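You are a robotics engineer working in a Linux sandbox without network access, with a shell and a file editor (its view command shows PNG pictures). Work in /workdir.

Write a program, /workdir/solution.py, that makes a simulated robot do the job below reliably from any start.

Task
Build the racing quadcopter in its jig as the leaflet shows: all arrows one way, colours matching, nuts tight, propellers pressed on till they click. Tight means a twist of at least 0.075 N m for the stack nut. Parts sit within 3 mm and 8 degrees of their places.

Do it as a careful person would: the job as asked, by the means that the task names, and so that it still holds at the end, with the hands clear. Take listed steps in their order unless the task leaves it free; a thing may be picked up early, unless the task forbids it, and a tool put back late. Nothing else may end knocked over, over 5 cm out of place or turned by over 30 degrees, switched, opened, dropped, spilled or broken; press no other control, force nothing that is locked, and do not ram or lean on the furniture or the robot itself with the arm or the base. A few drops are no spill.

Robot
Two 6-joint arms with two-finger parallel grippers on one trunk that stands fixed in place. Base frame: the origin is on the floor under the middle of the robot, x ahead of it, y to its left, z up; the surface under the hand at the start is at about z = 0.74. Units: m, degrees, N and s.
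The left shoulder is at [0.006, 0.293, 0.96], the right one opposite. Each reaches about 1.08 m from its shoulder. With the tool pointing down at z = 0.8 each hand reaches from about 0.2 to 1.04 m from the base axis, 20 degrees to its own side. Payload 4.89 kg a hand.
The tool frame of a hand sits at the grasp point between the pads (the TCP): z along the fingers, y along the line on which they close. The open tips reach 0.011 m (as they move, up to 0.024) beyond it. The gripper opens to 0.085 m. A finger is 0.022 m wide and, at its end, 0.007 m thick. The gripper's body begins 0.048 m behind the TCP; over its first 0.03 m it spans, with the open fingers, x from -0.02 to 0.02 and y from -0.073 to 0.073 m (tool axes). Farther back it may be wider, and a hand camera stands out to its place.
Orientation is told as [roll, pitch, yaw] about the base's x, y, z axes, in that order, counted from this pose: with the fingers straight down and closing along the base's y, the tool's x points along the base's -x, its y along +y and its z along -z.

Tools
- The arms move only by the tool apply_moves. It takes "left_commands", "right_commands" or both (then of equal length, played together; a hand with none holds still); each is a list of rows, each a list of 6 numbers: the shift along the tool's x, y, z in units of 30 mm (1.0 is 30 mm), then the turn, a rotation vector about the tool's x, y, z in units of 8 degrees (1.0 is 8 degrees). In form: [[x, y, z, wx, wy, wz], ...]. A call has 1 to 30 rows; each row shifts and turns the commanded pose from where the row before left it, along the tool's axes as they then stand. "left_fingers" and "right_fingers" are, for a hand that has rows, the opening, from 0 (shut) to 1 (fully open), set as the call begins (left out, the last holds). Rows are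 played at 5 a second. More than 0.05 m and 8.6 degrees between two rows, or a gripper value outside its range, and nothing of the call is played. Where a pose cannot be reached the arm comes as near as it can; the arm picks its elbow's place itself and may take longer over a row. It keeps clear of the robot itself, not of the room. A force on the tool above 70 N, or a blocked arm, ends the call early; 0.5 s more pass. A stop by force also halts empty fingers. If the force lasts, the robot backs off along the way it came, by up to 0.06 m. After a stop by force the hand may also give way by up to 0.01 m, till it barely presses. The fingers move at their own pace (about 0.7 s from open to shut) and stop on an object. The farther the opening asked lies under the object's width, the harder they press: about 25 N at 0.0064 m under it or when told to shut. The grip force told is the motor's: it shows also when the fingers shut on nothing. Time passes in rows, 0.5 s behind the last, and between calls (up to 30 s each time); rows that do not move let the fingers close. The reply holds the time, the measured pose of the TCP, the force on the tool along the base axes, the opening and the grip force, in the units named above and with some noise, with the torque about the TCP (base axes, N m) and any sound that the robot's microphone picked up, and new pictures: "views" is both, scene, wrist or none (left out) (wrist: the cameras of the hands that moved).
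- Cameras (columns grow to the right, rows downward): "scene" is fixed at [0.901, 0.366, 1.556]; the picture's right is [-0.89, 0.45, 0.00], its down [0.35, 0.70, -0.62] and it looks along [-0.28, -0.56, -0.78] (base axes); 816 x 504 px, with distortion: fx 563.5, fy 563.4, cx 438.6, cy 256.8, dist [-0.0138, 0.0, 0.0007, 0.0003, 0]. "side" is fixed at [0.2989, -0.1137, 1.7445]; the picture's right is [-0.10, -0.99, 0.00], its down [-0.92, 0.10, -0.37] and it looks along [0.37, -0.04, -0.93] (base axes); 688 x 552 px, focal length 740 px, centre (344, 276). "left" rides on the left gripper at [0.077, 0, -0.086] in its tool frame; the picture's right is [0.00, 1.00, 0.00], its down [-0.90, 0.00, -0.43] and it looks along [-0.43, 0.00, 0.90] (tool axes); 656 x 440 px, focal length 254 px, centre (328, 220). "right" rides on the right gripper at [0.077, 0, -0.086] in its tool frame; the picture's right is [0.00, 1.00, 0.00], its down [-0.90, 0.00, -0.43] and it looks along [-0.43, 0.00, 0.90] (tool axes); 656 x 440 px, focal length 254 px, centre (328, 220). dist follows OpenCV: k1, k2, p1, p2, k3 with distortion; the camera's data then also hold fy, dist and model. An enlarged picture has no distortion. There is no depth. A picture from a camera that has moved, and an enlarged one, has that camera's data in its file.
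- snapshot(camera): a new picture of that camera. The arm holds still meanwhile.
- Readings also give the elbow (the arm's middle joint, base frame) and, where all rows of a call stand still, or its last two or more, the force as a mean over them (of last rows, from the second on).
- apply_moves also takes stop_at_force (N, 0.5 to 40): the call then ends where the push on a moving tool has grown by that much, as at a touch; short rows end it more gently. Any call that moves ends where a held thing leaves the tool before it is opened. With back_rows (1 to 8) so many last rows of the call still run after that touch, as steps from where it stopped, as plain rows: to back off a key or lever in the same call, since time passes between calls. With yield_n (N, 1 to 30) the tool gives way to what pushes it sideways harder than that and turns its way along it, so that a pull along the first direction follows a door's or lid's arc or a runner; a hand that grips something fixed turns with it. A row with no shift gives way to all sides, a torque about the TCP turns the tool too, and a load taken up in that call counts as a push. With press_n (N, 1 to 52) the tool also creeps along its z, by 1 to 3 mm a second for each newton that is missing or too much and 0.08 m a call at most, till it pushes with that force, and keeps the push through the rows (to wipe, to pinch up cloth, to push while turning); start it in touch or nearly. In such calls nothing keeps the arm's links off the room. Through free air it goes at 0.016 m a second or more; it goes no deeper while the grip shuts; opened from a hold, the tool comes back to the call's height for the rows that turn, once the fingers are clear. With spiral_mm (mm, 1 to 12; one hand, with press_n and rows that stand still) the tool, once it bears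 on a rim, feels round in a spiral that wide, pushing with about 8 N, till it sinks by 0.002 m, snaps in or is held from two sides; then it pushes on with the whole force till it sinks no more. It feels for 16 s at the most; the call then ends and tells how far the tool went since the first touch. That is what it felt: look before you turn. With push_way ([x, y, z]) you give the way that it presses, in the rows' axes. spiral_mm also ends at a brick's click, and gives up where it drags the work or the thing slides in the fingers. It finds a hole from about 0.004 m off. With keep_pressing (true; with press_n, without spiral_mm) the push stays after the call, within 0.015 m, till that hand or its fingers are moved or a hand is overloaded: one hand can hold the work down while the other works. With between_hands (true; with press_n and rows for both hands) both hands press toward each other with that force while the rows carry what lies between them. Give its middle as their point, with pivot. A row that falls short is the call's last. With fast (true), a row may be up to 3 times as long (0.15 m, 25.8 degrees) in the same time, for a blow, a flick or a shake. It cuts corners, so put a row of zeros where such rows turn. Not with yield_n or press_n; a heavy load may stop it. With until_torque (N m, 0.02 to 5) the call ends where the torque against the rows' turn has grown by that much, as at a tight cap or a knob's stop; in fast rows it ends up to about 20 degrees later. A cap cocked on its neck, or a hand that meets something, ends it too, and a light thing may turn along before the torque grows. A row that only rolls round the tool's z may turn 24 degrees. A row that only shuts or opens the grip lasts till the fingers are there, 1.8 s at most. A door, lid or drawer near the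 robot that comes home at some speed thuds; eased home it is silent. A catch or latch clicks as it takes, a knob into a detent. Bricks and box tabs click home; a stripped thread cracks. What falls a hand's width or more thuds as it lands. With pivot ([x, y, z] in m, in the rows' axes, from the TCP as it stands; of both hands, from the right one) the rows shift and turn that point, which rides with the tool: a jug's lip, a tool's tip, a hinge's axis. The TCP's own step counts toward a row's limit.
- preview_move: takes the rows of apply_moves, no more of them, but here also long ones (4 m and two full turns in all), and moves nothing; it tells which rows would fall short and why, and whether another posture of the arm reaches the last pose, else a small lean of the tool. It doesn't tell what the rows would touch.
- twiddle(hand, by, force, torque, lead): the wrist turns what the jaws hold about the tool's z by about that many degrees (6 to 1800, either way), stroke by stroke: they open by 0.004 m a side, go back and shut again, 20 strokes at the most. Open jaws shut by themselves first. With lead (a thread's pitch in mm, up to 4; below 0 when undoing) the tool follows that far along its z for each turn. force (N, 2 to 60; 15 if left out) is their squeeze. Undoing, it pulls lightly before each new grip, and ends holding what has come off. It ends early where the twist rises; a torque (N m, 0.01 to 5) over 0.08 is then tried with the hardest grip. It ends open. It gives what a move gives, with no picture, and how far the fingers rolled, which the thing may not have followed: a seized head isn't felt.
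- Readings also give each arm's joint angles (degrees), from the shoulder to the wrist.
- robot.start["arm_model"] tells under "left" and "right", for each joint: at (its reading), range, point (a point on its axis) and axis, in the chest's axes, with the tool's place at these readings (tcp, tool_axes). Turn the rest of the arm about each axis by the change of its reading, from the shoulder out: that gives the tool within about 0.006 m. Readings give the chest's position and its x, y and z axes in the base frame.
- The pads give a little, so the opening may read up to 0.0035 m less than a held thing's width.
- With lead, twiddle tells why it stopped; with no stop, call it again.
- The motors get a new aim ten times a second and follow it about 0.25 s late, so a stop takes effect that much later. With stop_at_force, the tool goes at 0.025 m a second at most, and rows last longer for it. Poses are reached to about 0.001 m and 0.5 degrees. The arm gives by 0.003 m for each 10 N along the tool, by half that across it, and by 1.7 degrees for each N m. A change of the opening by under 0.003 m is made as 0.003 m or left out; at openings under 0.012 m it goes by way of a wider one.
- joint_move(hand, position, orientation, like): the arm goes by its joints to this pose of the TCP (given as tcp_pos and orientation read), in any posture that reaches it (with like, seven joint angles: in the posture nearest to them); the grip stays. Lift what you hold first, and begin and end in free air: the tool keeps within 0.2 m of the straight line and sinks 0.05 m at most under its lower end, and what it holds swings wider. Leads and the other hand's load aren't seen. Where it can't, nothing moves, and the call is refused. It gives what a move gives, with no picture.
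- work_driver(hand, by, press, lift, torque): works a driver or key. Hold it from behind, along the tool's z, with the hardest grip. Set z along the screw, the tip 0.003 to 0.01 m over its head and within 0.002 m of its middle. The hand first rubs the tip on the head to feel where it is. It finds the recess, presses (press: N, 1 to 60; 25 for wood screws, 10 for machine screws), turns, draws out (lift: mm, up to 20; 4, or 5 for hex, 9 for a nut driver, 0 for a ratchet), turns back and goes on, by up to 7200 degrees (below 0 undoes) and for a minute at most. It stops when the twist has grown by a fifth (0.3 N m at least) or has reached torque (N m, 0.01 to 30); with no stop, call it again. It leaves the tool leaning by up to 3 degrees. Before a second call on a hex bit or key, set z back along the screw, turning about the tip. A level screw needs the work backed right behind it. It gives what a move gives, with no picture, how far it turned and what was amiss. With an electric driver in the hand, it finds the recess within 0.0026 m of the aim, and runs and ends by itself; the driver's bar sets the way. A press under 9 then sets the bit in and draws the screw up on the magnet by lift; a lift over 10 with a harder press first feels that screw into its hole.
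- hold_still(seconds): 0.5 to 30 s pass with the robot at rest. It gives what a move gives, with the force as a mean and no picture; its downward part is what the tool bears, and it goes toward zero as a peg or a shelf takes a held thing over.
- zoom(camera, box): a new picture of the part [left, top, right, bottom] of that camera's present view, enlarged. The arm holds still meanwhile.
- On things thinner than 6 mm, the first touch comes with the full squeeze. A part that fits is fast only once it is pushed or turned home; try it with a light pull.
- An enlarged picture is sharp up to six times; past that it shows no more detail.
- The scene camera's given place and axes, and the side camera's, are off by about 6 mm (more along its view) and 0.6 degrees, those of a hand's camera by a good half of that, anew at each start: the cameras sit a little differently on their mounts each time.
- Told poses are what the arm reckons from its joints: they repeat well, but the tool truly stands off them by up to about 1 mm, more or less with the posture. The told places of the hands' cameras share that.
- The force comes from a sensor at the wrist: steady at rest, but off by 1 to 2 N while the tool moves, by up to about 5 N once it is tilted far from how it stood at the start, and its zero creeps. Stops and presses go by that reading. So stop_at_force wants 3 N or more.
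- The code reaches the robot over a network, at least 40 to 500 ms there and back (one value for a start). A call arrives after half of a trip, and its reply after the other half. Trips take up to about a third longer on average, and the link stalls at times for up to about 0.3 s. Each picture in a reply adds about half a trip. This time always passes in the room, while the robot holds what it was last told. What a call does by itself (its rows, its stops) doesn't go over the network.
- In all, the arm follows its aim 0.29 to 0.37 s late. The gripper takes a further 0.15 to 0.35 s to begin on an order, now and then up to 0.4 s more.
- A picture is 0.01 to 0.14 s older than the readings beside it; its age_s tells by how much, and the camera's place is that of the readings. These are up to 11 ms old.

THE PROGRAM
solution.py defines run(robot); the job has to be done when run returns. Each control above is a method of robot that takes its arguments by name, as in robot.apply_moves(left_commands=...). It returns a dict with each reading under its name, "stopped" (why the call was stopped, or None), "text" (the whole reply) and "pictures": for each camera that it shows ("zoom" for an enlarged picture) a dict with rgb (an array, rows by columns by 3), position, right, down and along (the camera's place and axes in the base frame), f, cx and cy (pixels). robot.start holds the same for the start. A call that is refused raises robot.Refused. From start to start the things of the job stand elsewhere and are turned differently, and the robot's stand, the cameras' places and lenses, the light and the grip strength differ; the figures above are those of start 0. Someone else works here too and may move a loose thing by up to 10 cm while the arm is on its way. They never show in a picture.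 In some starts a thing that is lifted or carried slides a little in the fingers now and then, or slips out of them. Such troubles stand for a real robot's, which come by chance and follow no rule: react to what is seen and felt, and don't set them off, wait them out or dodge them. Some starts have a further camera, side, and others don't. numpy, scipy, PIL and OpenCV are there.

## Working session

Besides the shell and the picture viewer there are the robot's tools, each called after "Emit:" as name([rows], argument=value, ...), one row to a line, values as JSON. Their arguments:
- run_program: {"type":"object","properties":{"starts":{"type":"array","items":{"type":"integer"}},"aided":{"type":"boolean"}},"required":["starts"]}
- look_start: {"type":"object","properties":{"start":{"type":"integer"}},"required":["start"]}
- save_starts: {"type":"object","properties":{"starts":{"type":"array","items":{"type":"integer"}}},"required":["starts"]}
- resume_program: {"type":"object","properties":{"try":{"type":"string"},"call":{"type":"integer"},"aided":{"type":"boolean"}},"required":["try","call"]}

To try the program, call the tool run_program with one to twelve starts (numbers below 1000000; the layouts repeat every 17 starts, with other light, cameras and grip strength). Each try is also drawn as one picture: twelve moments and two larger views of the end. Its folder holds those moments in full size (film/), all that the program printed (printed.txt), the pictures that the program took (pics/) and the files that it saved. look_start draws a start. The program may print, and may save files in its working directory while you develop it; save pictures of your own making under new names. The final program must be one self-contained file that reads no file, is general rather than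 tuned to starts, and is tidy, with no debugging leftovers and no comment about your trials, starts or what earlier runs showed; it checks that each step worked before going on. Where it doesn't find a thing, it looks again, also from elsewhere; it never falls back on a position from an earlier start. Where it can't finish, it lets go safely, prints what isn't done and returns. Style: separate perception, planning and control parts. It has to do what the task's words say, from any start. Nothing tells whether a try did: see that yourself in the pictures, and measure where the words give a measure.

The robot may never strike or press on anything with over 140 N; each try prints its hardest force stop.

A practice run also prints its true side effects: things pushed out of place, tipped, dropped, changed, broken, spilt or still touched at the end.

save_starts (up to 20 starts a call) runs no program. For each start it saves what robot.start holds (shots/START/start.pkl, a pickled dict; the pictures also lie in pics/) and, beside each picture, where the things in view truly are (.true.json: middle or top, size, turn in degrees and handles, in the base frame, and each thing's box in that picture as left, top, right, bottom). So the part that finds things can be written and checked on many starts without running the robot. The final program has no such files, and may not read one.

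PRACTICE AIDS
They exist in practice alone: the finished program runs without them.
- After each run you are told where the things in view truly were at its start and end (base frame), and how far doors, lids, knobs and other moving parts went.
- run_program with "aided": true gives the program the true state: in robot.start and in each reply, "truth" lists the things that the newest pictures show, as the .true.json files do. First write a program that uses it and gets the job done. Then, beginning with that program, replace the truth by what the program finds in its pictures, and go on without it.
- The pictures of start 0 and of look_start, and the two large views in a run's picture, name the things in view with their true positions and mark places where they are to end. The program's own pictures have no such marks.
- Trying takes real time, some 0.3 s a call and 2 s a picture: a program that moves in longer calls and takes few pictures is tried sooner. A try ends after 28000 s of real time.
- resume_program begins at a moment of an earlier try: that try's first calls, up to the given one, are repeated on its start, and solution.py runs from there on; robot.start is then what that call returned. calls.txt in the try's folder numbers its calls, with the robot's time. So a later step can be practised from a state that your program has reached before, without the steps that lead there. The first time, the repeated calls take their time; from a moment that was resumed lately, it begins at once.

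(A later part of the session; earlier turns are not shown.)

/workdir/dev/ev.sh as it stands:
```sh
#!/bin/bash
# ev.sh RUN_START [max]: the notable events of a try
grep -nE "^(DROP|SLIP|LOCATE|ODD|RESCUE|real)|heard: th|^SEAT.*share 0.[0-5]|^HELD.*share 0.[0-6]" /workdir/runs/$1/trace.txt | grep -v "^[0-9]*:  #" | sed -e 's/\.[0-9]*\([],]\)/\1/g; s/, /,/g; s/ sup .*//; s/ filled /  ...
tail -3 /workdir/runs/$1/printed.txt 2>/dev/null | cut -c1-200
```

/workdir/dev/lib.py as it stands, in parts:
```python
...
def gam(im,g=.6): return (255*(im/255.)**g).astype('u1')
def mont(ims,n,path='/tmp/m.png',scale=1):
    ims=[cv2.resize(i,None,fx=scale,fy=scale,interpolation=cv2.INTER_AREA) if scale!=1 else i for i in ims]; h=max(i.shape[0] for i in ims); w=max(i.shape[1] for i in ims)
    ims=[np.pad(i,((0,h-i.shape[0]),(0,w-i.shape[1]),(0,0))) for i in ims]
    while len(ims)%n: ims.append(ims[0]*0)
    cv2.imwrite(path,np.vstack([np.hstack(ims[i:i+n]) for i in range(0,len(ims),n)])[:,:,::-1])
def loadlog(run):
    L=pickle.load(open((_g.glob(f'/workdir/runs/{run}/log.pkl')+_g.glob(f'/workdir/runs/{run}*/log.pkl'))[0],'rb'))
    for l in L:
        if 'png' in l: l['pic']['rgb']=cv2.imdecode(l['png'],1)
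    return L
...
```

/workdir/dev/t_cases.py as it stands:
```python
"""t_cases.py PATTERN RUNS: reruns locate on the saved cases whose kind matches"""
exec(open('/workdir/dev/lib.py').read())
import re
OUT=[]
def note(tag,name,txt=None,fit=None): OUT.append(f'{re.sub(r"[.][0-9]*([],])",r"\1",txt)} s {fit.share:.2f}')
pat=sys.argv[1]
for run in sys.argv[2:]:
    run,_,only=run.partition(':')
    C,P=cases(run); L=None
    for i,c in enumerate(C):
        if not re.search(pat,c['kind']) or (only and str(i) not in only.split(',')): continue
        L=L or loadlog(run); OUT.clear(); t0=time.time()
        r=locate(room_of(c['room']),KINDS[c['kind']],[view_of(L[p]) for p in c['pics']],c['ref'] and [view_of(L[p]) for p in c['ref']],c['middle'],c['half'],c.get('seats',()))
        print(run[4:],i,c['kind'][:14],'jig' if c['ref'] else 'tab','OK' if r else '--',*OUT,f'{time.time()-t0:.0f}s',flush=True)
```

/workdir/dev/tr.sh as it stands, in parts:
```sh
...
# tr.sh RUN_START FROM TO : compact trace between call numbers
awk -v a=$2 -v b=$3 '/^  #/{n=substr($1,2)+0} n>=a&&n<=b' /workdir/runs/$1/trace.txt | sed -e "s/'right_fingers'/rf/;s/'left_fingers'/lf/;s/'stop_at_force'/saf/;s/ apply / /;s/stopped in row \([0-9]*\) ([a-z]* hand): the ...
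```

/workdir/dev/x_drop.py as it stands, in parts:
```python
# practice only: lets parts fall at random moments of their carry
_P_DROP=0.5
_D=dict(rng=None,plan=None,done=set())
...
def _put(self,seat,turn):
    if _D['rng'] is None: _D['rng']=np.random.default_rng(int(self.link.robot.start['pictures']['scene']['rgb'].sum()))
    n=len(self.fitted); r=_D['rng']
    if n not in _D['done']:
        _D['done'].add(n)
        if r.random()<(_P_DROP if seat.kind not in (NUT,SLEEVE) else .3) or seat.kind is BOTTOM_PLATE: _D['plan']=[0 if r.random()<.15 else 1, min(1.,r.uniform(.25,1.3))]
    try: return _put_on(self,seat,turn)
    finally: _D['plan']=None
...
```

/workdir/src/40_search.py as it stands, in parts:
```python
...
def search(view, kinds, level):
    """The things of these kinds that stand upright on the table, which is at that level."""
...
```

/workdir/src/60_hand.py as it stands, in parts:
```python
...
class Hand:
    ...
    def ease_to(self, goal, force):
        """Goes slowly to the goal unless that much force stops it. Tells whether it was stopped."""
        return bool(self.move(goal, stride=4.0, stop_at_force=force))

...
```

```bash
cd /workdir && sed -i 's/0 if r.random()<.15 else 1/0 if r.random()<.3 else 1/; s/SLEEVE) else .3) or seat.kind is BOTTOM_PLATE/SLEEVE) else .35)/; s/^_P_DROP=0.5/_P_DROP=0.4/' dev/x_drop.py && python3 dev/t_plan.py 026_start26 028_start42 2>&1 | tail -8 | cut -c1-200; python3 dev/t_cases.py "" 025_start23:0,1,5,6 | cut -c1-150; python3 dev/build.py dev/trace.py dev/x_cases.py dev/x_drop.py
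```

```text
026_start26: s s [PINCH speed controller [947. -70.] [False, False, True, True]]
028_start42: s s s
start23 0 bottom plate jig OK [677, -173, 766, -92, 3, -8] tilt 9 edges 0.75 filled 0.79 before 0.11 s 0.84 20s
start23 1 bottom plate tab OK [789, -12, 738, 20, 0, 0] tilt 1 edges 0.74 filled 1.26 before 0.00 s 0.84 19s
start23 5 spacer sleeve jig OK [552, -27, 745, 28, 2, -88] tilt 89 edges 0.49 filled -0.03 before 0.19 s 0.89 6s
start23 6 spacer sleeve tab OK [542, -8, 739, -172, -0, -0] tilt 1 edges 0.61 filled 0.75 before 0.00 s 0.97 6s
built 2624 lines
```

Emit:
run_program(starts=[69,72,60,71])

```text
start 69: the program ran to its end; ended at 384 s after 178 calls; force stops 0; side effects: none; picture: runs/029_start69/film.png
truly, at the start (base frame, m): bottom plate middle [0.884, -0.107, 0.766], turned -96.0 degrees; motor arm middle [0.564, 0.095, 0.755], turned -77.0 degrees; spacer sleeve middle [0.659, 0.242, 0.746], turned 144.0 degrees; motor arm middle [0.849, 0.163, 0.755], turned -174.0 degrees; spacer sleeve middle [0.634, -0.007, 0.746], turned -85.0 degrees; motor arm middle [0.935, 0.064, 0.755], turned -64.0 degrees; spacer sleeve middle [0.701, 0.027, 0.746], turned -37.0 degrees; motor arm middle [0.802, -0.022, 0.755], turned -70.0 degrees; spacer sleeve middle [0.639, -0.037, 0.746], turned 121.0 degrees; speed controller middle [0.878, -0.219, 0.744], turned -103.0 degrees; flight controller middle [0.573, -0.286, 0.746], turned -39.0 degrees; top plate middle [0.786, -0.434, 0.747], turned 79.0 degrees; push-on propeller middle [0.81, -0.322, 0.746], turned -59.0 degrees; stack nut middle [0.565, -0.142, 0.746], turned -52.0 degrees; push-on propeller middle [0.495, -0.429, 0.746], turned -172.0 degrees; stack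 nut middle [0.693, -0.32, 0.746], turned -59.0 degrees
truly, at the end (base frame, m): bottom plate middle [0.714, -0.184, 0.788], turned -103.0 degrees; motor arm middle [0.748, -0.236, 0.78], turned -58.0 degrees; spacer sleeve middle [0.659, 0.242, 0.746], turned 144.0 degrees; motor arm middle [0.849, 0.163, 0.755], turned -174.0 degrees; spacer sleeve middle [0.634, -0.007, 0.746], turned -85.0 degrees; motor arm middle [0.935, 0.064, 0.755], turned -64.0 degrees; spacer sleeve middle [0.701, 0.027, 0.746], turned -37.0 degrees; motor arm middle [0.76, -0.165, 0.77], turned -166.0 degrees; spacer sleeve middle [0.639, -0.037, 0.746], turned 121.0 degrees; speed controller middle [0.878, -0.219, 0.744], turned -103.0 degrees; flight controller middle [0.573, -0.286, 0.746], turned -39.0 degrees; top plate middle [0.786, -0.434, 0.747], turned 79.0 degrees; push-on propeller middle [0.81, -0.322, 0.746], turned -59.0 degrees; stack nut middle [0.565, -0.142, 0.746], turned -52.0 degrees; push-on propeller middle [0.495, -0.429, 0.746], turned -172.0 degrees; stack nut middle [0.693, -0.32, 0.746], turned -59.0 degrees
Stopped by Trouble('no way was found to take up a fallen blue motor arm'). Not fitted: blue motor arm, red motor arm, blue motor arm, speed controller, spacer sleeve, spacer sleeve, spacer sleeve, spacer sleeve, flight controller, top plate, stack nut, stack nut, stack nut, stack nut, red propeller, blue propeller, red propeller, blue propeller.

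start 72: the program ran to its end; ended at 237 s after 130 calls; force stops 0; side effects: none; picture: runs/029_start72/film.png
truly, at the start (base frame, m): bottom plate middle [0.812, -0.058, 0.766], turned -89.0 degrees; motor arm middle [0.893, 0.092, 0.755], turned 144.0 degrees; spacer sleeve middle [0.798, -0.226, 0.746], turned 19.0 degrees; motor arm middle [0.604, 0.072, 0.755], turned 91.0 degrees; spacer sleeve middle [0.697, 0.095, 0.746], turned 160.0 degrees; motor arm middle [0.441, 0.036, 0.755], turned 111.0 degrees; spacer sleeve middle [0.757, -0.257, 0.746], turned 15.0 degrees; motor arm middle [0.787, 0.113, 0.755], turned 76.0 degrees; spacer sleeve middle [0.684, 0.233, 0.746], turned -80.0 degrees; speed controller middle [0.774, -0.585, 0.744], turned 116.0 degrees; flight controller middle [0.685, -0.376, 0.746], turned -83.0 degrees; top plate middle [0.783, -0.339, 0.747], turned -107.0 degrees; push-on propeller middle [0.638, -0.297, 0.746], turned 74.0 degrees; stack nut middle [0.737, -0.013, 0.746], turned -19.0 degrees; push-on propeller middle [0.45, -0.166, 0.746], turned -12.0 degrees; stack nut middle [0.766, -0.225, 0.746], turned -167.0 degrees
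truly, at the end (base frame, m): bottom plate middle [0.748, -0.192, 0.775], turned -154.0 degrees; motor arm middle [0.893, 0.092, 0.755], turned 144.0 degrees; spacer sleeve middle [0.798, -0.226, 0.746], turned 19.0 degrees; motor arm middle [0.604, 0.072, 0.755], turned 91.0 degrees; spacer sleeve middle [0.697, 0.095, 0.746], turned 160.0 degrees; motor arm middle [0.441, 0.036, 0.755], turned 111.0 degrees; spacer sleeve middle [0.757, -0.257, 0.746], turned 15.0 degrees; motor arm middle [0.787, 0.113, 0.755], turned 76.0 degrees; spacer sleeve middle [0.684, 0.233, 0.746], turned -80.0 degrees; speed controller middle [0.774, -0.585, 0.744], turned 116.0 degrees; flight controller middle [0.685, -0.376, 0.746], turned -83.0 degrees; top plate middle [0.783, -0.339, 0.747], turned -107.0 degrees; push-on propeller middle [0.638, -0.297, 0.746], turned 74.0 degrees; stack nut middle [0.737, -0.013, 0.746], turned -19.0 degrees; push-on propeller middle [0.45, -0.166, 0.746], turned -12.0 degrees; stack nut middle [0.766, -0.225, 0.746], turned -167.0 degrees
Stopped by Trouble('no way was found to take up a fallen bottom plate'). Not fitted: bottom plate, red motor arm, blue motor arm, red motor arm, blue motor arm, speed controller, spacer sleeve, spacer sleeve, spacer sleeve, spacer sleeve, flight controller, top plate, stack nut, stack nut, stack nut, stack nut, red propeller, blue propeller, red propeller, blue propeller.

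start 60: the program ran to its end; ended at 979 s after 512 calls; force stops 0; side effects: none; picture: runs/029_start60/film.png
truly, at the start (base frame, m): bottom plate middle [0.818, -0.223, 0.766], turned -92.0 degrees; motor arm middle [0.565, 0.004, 0.755], turned -79.0 degrees; spacer sleeve middle [0.509, -0.249, 0.746], turned 32.0 degrees; motor arm middle [0.68, 0.047, 0.755], turned 177.0 degrees; spacer sleeve middle [0.798, 0.042, 0.746], turned -54.0 degrees; motor arm middle [0.874, 0.043, 0.755], turned -58.0 degrees; spacer sleeve middle [0.786, -0.113, 0.746], turned -14.0 degrees; motor arm middle [0.676, -0.1, 0.755], turned 111.0 degrees; spacer sleeve middle [0.632, 0.095, 0.746], turned 145.0 degrees; speed controller middle [0.944, -0.07, 0.744], turned -89.0 degrees; flight controller middle [0.678, -0.441, 0.746], turned 109.0 degrees; top plate middle [0.773, -0.483, 0.747], turned 17.0 degrees; push-on propeller middle [0.506, -0.614, 0.746], turned -43.0 degrees; stack nut middle [0.48, -0.363, 0.746], turned 85.0 degrees; push-on propeller middle [0.479, -0.469, 0.746], turned -22.0 degrees; stack nut middle [0.634, -0.512, 0.746], turned -35.0 degrees
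truly, at the end (base frame, m): bottom plate middle [0.659, -0.273, 0.793], turned -102.0 degrees; motor arm middle [0.691, -0.323, 0.782], turned -60.0 degrees; spacer sleeve middle [0.509, -0.249, 0.746], turned 32.0 degrees; motor arm middle [0.68, 0.047, 0.755], turned 177.0 degrees; spacer sleeve middle [0.798, 0.042, 0.746], turned -54.0 degrees; motor arm middle [0.874, 0.043, 0.755], turned -58.0 degrees; spacer sleeve middle [0.786, -0.113, 0.746], turned -14.0 degrees; motor arm middle [0.558, -0.094, 0.755], turned 31.0 degrees; spacer sleeve middle [0.632, 0.095, 0.746], turned 145.0 degrees; speed controller middle [0.944, -0.07, 0.744], turned -89.0 degrees; flight controller middle [0.678, -0.441, 0.746], turned 109.0 degrees; top plate middle [0.773, -0.483, 0.747], turned 17.0 degrees; push-on propeller middle [0.506, -0.614, 0.746], turned -43.0 degrees; stack nut middle [0.48, -0.363, 0.746], turned 85.0 degrees; push-on propeller middle [0.479, -0.469, 0.746], turned -22.0 degrees; stack nut middle [0.634, -0.512, 0.746], turned -35.0 degrees
Stopped by Trouble('a blue motor arm could not be fitted'). Not fitted: blue motor arm, red motor arm, blue motor arm, speed controller, spacer sleeve, spacer sleeve, spacer sleeve, spacer sleeve, flight controller, top plate, stack nut, stack nut, stack nut, stack nut, red propeller, blue propeller, red propeller, blue propeller.

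start 71: the program ran to its end; ended at 2386 s after 1038 calls; force stops 0; side effects: none; picture: runs/029_start71/film.png
truly, at the start (base frame, m): bottom plate middle [0.623, 0.028, 0.766], turned -83.0 degrees; motor arm middle [0.558, 0.289, 0.755], turned -124.0 degrees; spacer sleeve middle [0.52, -0.137, 0.746], turned 152.0 degrees; motor arm middle [0.715, 0.027, 0.755], turned -93.0 degrees; spacer sleeve middle [0.719, 0.189, 0.746], turned -95.0 degrees; motor arm middle [1.003, 0.085, 0.755], turned -179.0 degrees; spacer sleeve middle [0.808, -0.115, 0.746], turned 179.0 degrees; motor arm middle [0.796, 0.07, 0.755], turned 92.0 degrees; spacer sleeve middle [0.553, -0.058, 0.746], turned -105.0 degrees; speed controller middle [0.79, -0.212, 0.744], turned -99.0 degrees; flight controller middle [0.685, -0.336, 0.746], turned -162.0 degrees; top plate middle [0.78, -0.38, 0.747], turned -91.0 degrees; push-on propeller middle [0.363, -0.294, 0.746], turned -159.0 degrees; stack nut middle [0.467, -0.144, 0.746], turned 67.0 degrees; push-on propeller middle [0.752, -0.545, 0.746], turned -131.0 degrees; stack nut middle [0.75, -0.32, 0.746], turned -169.0 degrees
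truly, at the end (base frame, m): bottom plate middle [0.664, -0.183, 0.788], turned -103.0 degrees; motor arm middle [0.698, -0.235, 0.78], turned -59.0 degrees; spacer sleeve middle [0.649, -0.157, 0.784], turned -109.0 degrees; motor arm middle [0.611, -0.215, 0.78], turned -147.0 degrees; spacer sleeve middle [0.687, -0.166, 0.784], turned -123.0 degrees; motor arm middle [0.631, -0.128, 0.78], turned 122.0 degrees; spacer sleeve middle [0.679, -0.205, 0.784], turned -175.0 degrees; motor arm middle [0.718, -0.148, 0.78], turned 30.0 degrees; spacer sleeve middle [0.64, -0.196, 0.784], turned -119.0 degrees; speed controller middle [0.664, -0.181, 0.774], turned -102.0 degrees; flight controller middle [0.664, -0.181, 0.796], turned -102.0 degrees; top plate middle [0.664, -0.181, 0.799], turned -102.0 degrees; push-on propeller middle [0.722, -0.275, 0.795], turned 121.0 degrees; stack nut middle [0.679, -0.205, 0.814], turned 57.0 degrees; push-on propeller middle [0.758, -0.124, 0.795], turned 30.0 degrees; stack nut middle [0.649, -0.157, 0.814], turned 93.0 degrees
```

```bash
cd /workdir
for s in 69 72 60; do echo == $s; dev/ev.sh 029_start$s 26 | grep -v Stopped; done
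```

```text
== 69
103:LOCATE bottom plate [884,-104,738,-95,0,-0] tilt 0 e 0.97 f 1.23 b 0.00 s 0.91
105:RESCUE bottom plate right [880,-152,769,-95,29,-2] [662,127,773,-173,3,-27] 2
127:LOCATE bottom plate [710,132,739,-173,0,0] tilt 0 e 0.93 f 1.25 b 0.00 s 0.90
171:LOCATE red motor arm [495,135,738,-102,-0,0] tilt 0 e 0.45 f 1.17 b 0.00 s 0.86
211:DROP blue motor arm 0.85
213:SLIP blue motor arm [724,-152,834,-139,0,-0]
221:LOCATE blue motor arm [816,-135,753,-179,87,21] tilt 90 e 0.37 f 0.52 b 0.20 s 0.90
241:real 448
== 72
140:DROP bottom plate 1.00
142:SLIP bottom plate [664,-180,786,-102,0,-0]
150:LOCATE bottom plate [750,-191,748,-154,-0,-0] tilt 0 e 0.88 f 0.90 b 0.07 s 0.90
170:real 262
== 60
175:HELD blue motor arm [-0,-6,18,3,0,9] s 0.48
190:LOCATE blue motor arm [497,-112,738,23,0,-0] tilt 1 e 0.51 f 1.15 b 0.00 s 0.89
212:HELD blue motor arm [2,-2,37,1,0,19] s 0.57
227:LOCATE blue motor arm [495,-111,739,24,-0,-0] tilt 1 e 0.51 f 1.15 b 0.00 s 0.89
250:HELD blue motor arm [0,-11,13,5,0,6] s 0.48
265:LOCATE blue motor arm [496,-108,739,20,0,-0] tilt 0 e 0.50 f 1.16 b 0.00 s 0.89
288:HELD blue motor arm [0,-13,2,6,-0,3] s 0.50
303:LOCATE blue motor arm [495,-109,739,21,-0,-0] tilt 1 e 0.51 f 1.17 b 0.00 s 0.89
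324:HELD blue motor arm [0,-11,14,6,1,7] s 0.46
339:LOCATE blue motor arm [495,-111,739,22,0,-0] tilt 0 e 0.52 f 1.16 b 0.00 s 0.90
361:HELD blue motor arm [0,13,-3,-6,-0,-0] s 0.46
376:LOCATE blue motor arm [501,-120,739,27,-0,-0] tilt 1 e 0.51 f 1.15 b 0.00 s 0.89
399:HELD blue motor arm [1,16,-12,-8,-0,-4] s 0.47
414:LOCATE blue motor arm [495,-108,738,20,0,-0] tilt 1 e 0.50 f 1.13 b 0.00 s 0.88
434:HELD blue motor arm [1,-17,-12,8,-1,-4] s 0.48
449:LOCATE blue motor arm [496,-111,738,22,0,-0] tilt 1 e 0.50 f 1.14 b 0.00 s 0.88
469:HELD blue motor arm [0,-3,28,1,0,14] s 0.59
484:LOCATE blue motor arm [495,-107,739,20,0,-0] tilt 1 e 0.50 f 1.16 b 0.00 s 0.88
506:HELD blue motor arm [0,-12,8,6,0,6] s 0.48
521:LOCATE blue motor arm [496,-109,738,21,0,-0] tilt 1 e 0.50 f 1.12 b 0.00 s 0.88
541:HELD blue motor arm [-0,-10,-1,5,-0,1] s 0.57
556:LOCATE blue motor arm [493,-104,738,19,0,-0] tilt 1 e 0.50 f 1.15 b 0.00 s 0.89
578:HELD blue motor arm [0,-12,9,6,-0,6] s 0.50
593:LOCATE blue motor arm [497,-117,740,26,-0,-0] tilt 0 e 0.52 f 1.15 b 0.00 s 0.90
614:HELD blue motor arm [-1,-11,11,6,1,5] s 0.49
629:LOCATE blue motor arm [501,-118,739,26,-0,-0] tilt 1 e 0.51 f 1.15 b 0.00 s 0.89
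```

```bash
cd /workdir && sed -n 104,178p runs/029_start60/trace.txt | cut -c1-175 | sed -e 's/apply //; s/right_fingers/fing/; s/stop_at_force/saf/'; python3 - <<'E'
exec(open('/workdir/dev/lib.py').read())
L=loadlog('029_start60')
import re
T=open('/workdir/runs/029_start60/trace.txt').read().splitlines()
ps=[int(re.search(r'pic(\d+)',x).group(1)) for x in T[100:178] if ' pic' in x]
print(ps)
mont([gam(L[p]['pic']['rgb']) for p in ps[-12:]],3,scale=.66)
E
```

```text
GRASP bottom plate [-0.17, 0.89, 0.02, 0.24, 0.0, -0.0] share 0.89 sup 382
  #88 t=135.6 r 3  p=[818.7, -260.0, 821.0] o=[-0.3, 0.1, -91.9] F=[-0.2, 0.1, -0.8] w=21.2 g=33.5
  #89 t=137.6 r 6  p=[654.9, -319.2, 821.5] o=[0.1, -0.3, -103.3] F=[0.1, 0.5, 0.1] w=21.2 g=34.1
  #90 t=138.5 r 1  p=[655.2, -319.1, 816.0] o=[0.1, -0.3, -103.2] F=[-0.7, 0.0, 0.0] w=21.2 g=34.2
  #91 pic40 right f=426.3
HELD bottom plate [-0.11, -0.06, 0.58, -0.04, -0.36, 0.23] share 0.90 sup 405
TARGET jig [-0.07, 1.44, 0.19, -0.05, 0.0, 0.0] share 1.00 sup 117
  #92 t=139.8 r 2  p=[655.3, -318.7, 804.3] o=[0.5, -0.1, -103.2] F=[-0.2, 0.0, 0.0] w=21.2 g=34.4
  #93 t=140.9 r 2  p=[656.2, -318.8, 804.7] o=[0.5, -0.1, -103.7] F=[-0.7, 0.5, -0.1] w=21.2 g=33.7
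  #94 t=142.5 r 4 {'saf': 8.0} p=[656.5, -318.9, 796.0] o=[0.6, -0.2, -103.7] F=[0.0, 0.1, 1.0] w=21.2 g=33.9 stopped in row 4 (right hand): the force on the t
DEPTH bottom plate [-0.14, 0.27, 0.68, -0.24, 0.03, 0.13]
  #95 t=144.4 r 4 {'fing': 0.318} p=[656.5, -318.9, 796.1] o=[0.6, -0.2, -103.7] F=[-0.2, 0.3, 0.4] w=27.2 g=0.0
  #96 t=145.9 r 4  p=[656.2, -318.9, 850.8] o=[0.6, -0.2, -103.7] F=[-0.5, 0.8, 0.4] w=27.2 g=0.0
  #97 pic41 right f=565.5
SEAT bottom plate [0.0, -0.22, 0.43, -0.4, -0.32, -0.53] share 0.88 sup 378
  #98 t=150.0 r 16 {'fing': 1.0} p=[760.2, -120.7, 932.9] o=[-0.3, 18.9, 0.1] F=[-0.5, 0.3, 0.2] w=85.2 g=0.1
  #99 pic42 right f=400.0
  #100 t=152.5 r 8 {'fing': 1.0} p=[599.9, -280.7, 989.9] o=[0.0, -22.5, 0.2] F=[-0.2, 0.5, 0.6] w=85.2 g=0.0
  #101 pic43 right f=438.3
  #102 t=154.9 r 8 {'fing': 1.0} p=[759.6, -441.6, 933.3] o=[0.1, 19.3, 0.0] F=[-0.8, 0.3, 0.2] w=85.2 g=0.3
  #103 pic44 right f=396.3
  #104 t=159.0 r 16 {'fing': 0.424} p=[574.2, -42.3, 827.4] o=[-0.1, -0.2, -78.8] F=[-0.2, 0.5, 0.7] w=36.4 g=0.1
  #105 pic45 right f=444.4
CONFIRM red motor arm [-0.55, 2.96, 0.01, -0.71, 0.0, 0.0] share 0.99 sup 248
UPRIGHT red motor arm 184 -58
  #106 t=160.3 r 2  p=[575.4, -41.8, 799.7] o=[-0.1, -0.2, -79.2] F=[-0.6, 0.2, 1.1] w=36.4 g=0.1
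  #107 t=162.4 r 7 {'saf': 5.0} p=[575.9, -41.9, 773.1] o=[-0.1, -0.2, -79.1] F=[0.1, 0.2, 0.7] w=36.4 g=0.1
  #108 t=164.3 r 4 {'fing': 0.0} p=[575.9, -41.9, 773.1] o=[-0.1, -0.2, -79.2] F=[-0.3, 0.3, 1.0] w=28.0 g=33.8
  #109 pic46 right f=358.9
GRASP red motor arm [-0.19, 0.02, 0.02, 0.56, 0.0, -0.0] share 0.97 sup 228
  #110 t=165.8 r 3  p=[575.4, -42.0, 821.9] o=[-0.1, -0.2, -79.2] F=[-0.2, 0.0, -0.4] w=28.0 g=33.8
  #111 t=169.3 r 14  p=[721.8, -377.1, 869.0] o=[0.2, -0.1, -59.3] F=[-0.7, 0.7, -0.4] w=28.0 g=33.8
  #112 pic47 right f=364.7
HELD red motor arm [-0.07, 0.09, 1.22, -0.06, -0.15, 0.55] share 0.89 sup 176
TARGET bottom plate [-0.62, 0.6, 0.06, -0.06, 0.0, 0.0] share 0.95 sup 226
  #113 t=170.6 r 2  p=[722.8, -375.0, 850.5] o=[0.1, -0.6, -59.3] F=[-0.4, 0.6, 0.3] w=28.0 g=33.6
  #114 t=171.7 r 2  p=[722.8, -375.0, 849.7] o=[0.1, -0.6, -59.3] F=[-0.3, 0.5, 0.2] w=28.0 g=34.1
  #115 t=172.8 r 2  p=[723.2, -376.2, 849.9] o=[0.1, -0.6, -59.3] F=[-0.6, 0.7, 0.0] w=28.0 g=33.8
  #116 t=173.9 r 2  p=[723.0, -375.4, 850.1] o=[0.0, -1.1, -58.8] F=[-0.3, 0.6, -0.1] w=28.0 g=34.4
  #117 t=177.7 r 14 {'saf': 8.0} p=[722.8, -375.1, 798.1] o=[0.0, -0.7, -59.2] F=[-0.8, 0.3, 0.7] w=28.0 g=33.9 stopped in row 14 (right hand): the force on th
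DEPTH red motor arm [-0.33, 0.19, 0.64, -0.04, -0.06, 0.05]
  #118 t=179.6 r 4 {'fing': 0.4} p=[722.8, -375.1, 798.1] o=[0.0, -0.7, -59.2] F=[-1.0, 0.1, 0.3] w=34.4 g=0.0
  #119 t=181.1 r 4  p=[722.9, -375.1, 852.5] o=[0.0, -0.7, -59.2] F=[-0.1, 0.0, 0.3] w=34.4 g=0.1
  #120 pic48 right f=443.4
SEAT red motor arm [-0.17, 0.15, 0.48, 0.01, -0.12, -0.15] share 0.94 sup 199
  #121 t=184.0 r 10 {'fing': 1.0} p=[759.3, -121.3, 932.9] o=[-0.3, 18.9, -0.2] F=[-0.6, -0.7, 0.4] w=85.2 g=0.0
  #122 pic49 right f=398.8
  #123 t=186.4 r 8 {'fing': 1.0} p=[600.7, -281.5, 989.3] o=[0.3, -22.2, 0.4] F=[-1.2, 0.6, 1.0] w=85.2 g=0.0
  #124 pic50 right f=438.7
  #125 t=188.8 r 8 {'fing': 1.0} p=[759.8, -441.6, 933.7] o=[-0.1, 19.1, 0.1] F=[-0.4, 0.8, 0.4] w=85.2 g=0.1
  #126 pic51 right f=396.0
  #127 t=193.1 r 17 {'fing': 0.424} p=[660.2, -57.8, 827.3] o=[0.5, 0.3, 111.0] F=[-0.3, -0.3, 0.8] w=36.4 g=0.0
  #128 pic52 right f=446.7
CONFIRM blue motor arm [0.13, 0.63, -0.01, -0.74, 0.0, 0.0] share 0.99 sup 248
UPRIGHT blue motor arm 169 -131
  #129 t=194.4 r 2  p=[659.9, -57.7, 800.2] o=[0.0, -0.3, 110.4] F=[-0.5, 0.3, 0.7] w=36.4 g=0.1
  #130 t=196.5 r 7 {'saf': 5.0} p=[659.9, -57.9, 772.1] o=[-0.1, -0.3, 110.4] F=[-0.6, -0.2, 0.5] w=36.4 g=0.0
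  #131 t=198.4 r 4 {'fing': 0.0} p=[659.8, -57.7, 773.2] o=[-0.1, 0.2, 110.4] F=[0.3, -0.1, 0.4] w=28.0 g=33.8
  #132 pic53 right f=358.5
GRASP blue motor arm [-0.23, 0.3, 0.0, 0.4, 0.0, -0.0] share 0.98 sup 232
  #133 t=200.0 r 3  p=[659.8, -57.8, 822.2] o=[-0.1, 0.2, 110.4] F=[-0.6, 0.0, -0.1] w=28.0 g=34.0
  #134 t=206.7 r 30  p=[579.2, -311.4, 868.4] o=[-0.2, 0.0, -125.4] F=[-0.4, -0.1, 0.2] w=28.0 g=34.1
  #135 t=208.0 r 3  p=[571.1, -337.2, 870.1] o=[-0.2, 0.3, -149.1] F=[-0.6, 0.4, 0.4] w=28.0 g=33.4
  #136 pic54 right f=364.4
HELD blue motor arm [0.51, -1.92, -3.81, 0.97, -0.27, -2.04] share 0.95 sup 218
TARGET bottom plate [0.09, 0.66, -0.02, 0.06, 0.0, 0.0] share 0.63 sup 19
  #137 t=209.4 r 3  p=[571.1, -337.9, 849.2] o=[0.1, 2.3, -150.0] F=[-0.6, 0.1, 0.0] w=28.0 g=33.7
  #138 t=212.9 r 14 {'saf': 8.0} p=[570.9, -337.9, 803.4] o=[0.0, 2.6, -150.1] F=[0.2, 0.1, 2.2] w=28.0 g=33.8 stopped in row 14 (right hand): the force on the
DEPTH blue motor arm [-0.18, -0.05, 5.78, -0.08, -0.16, 0.36]
  #139 t=215.4 r 9  p=[570.1, -337.8, 870.8] o=[0.0, 2.1, -150.1] F=[-0.3, 0.1, 0.1] w=28.0 g=33.8
  #140 pic55 right f=363.3
HELD blue motor arm [-0.13, -6.84, 18.18, 3.59, 0.8, 9.42] share 0.48 sup -71
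  #141 t=217.7 r 4  p=[570.0, -338.1, 910.7] o=[0.0, 2.1, -150.1] F=[-0.6, 0.8, -0.3] w=28.0 g=34.0
  #142 t=224.7 r 23  p=[602.3, -67.6, 819.4] o=[-0.1, 3.6, 20.9] F=[-0.2, -0.2, -0.1] w=28.0 g=33.8
  #143 t=225.6 r 1  p=[602.2, -67.9, 811.8] o=[-0.1, 4.1, 20.9] F=[-0.7, -0.1, 0.1] w=28.0 g=34.1
[39, 40, 41, 42, 43, 44, 45, 46, 47, 48, 49, 50, 51, 52, 53, 54, 55]
```

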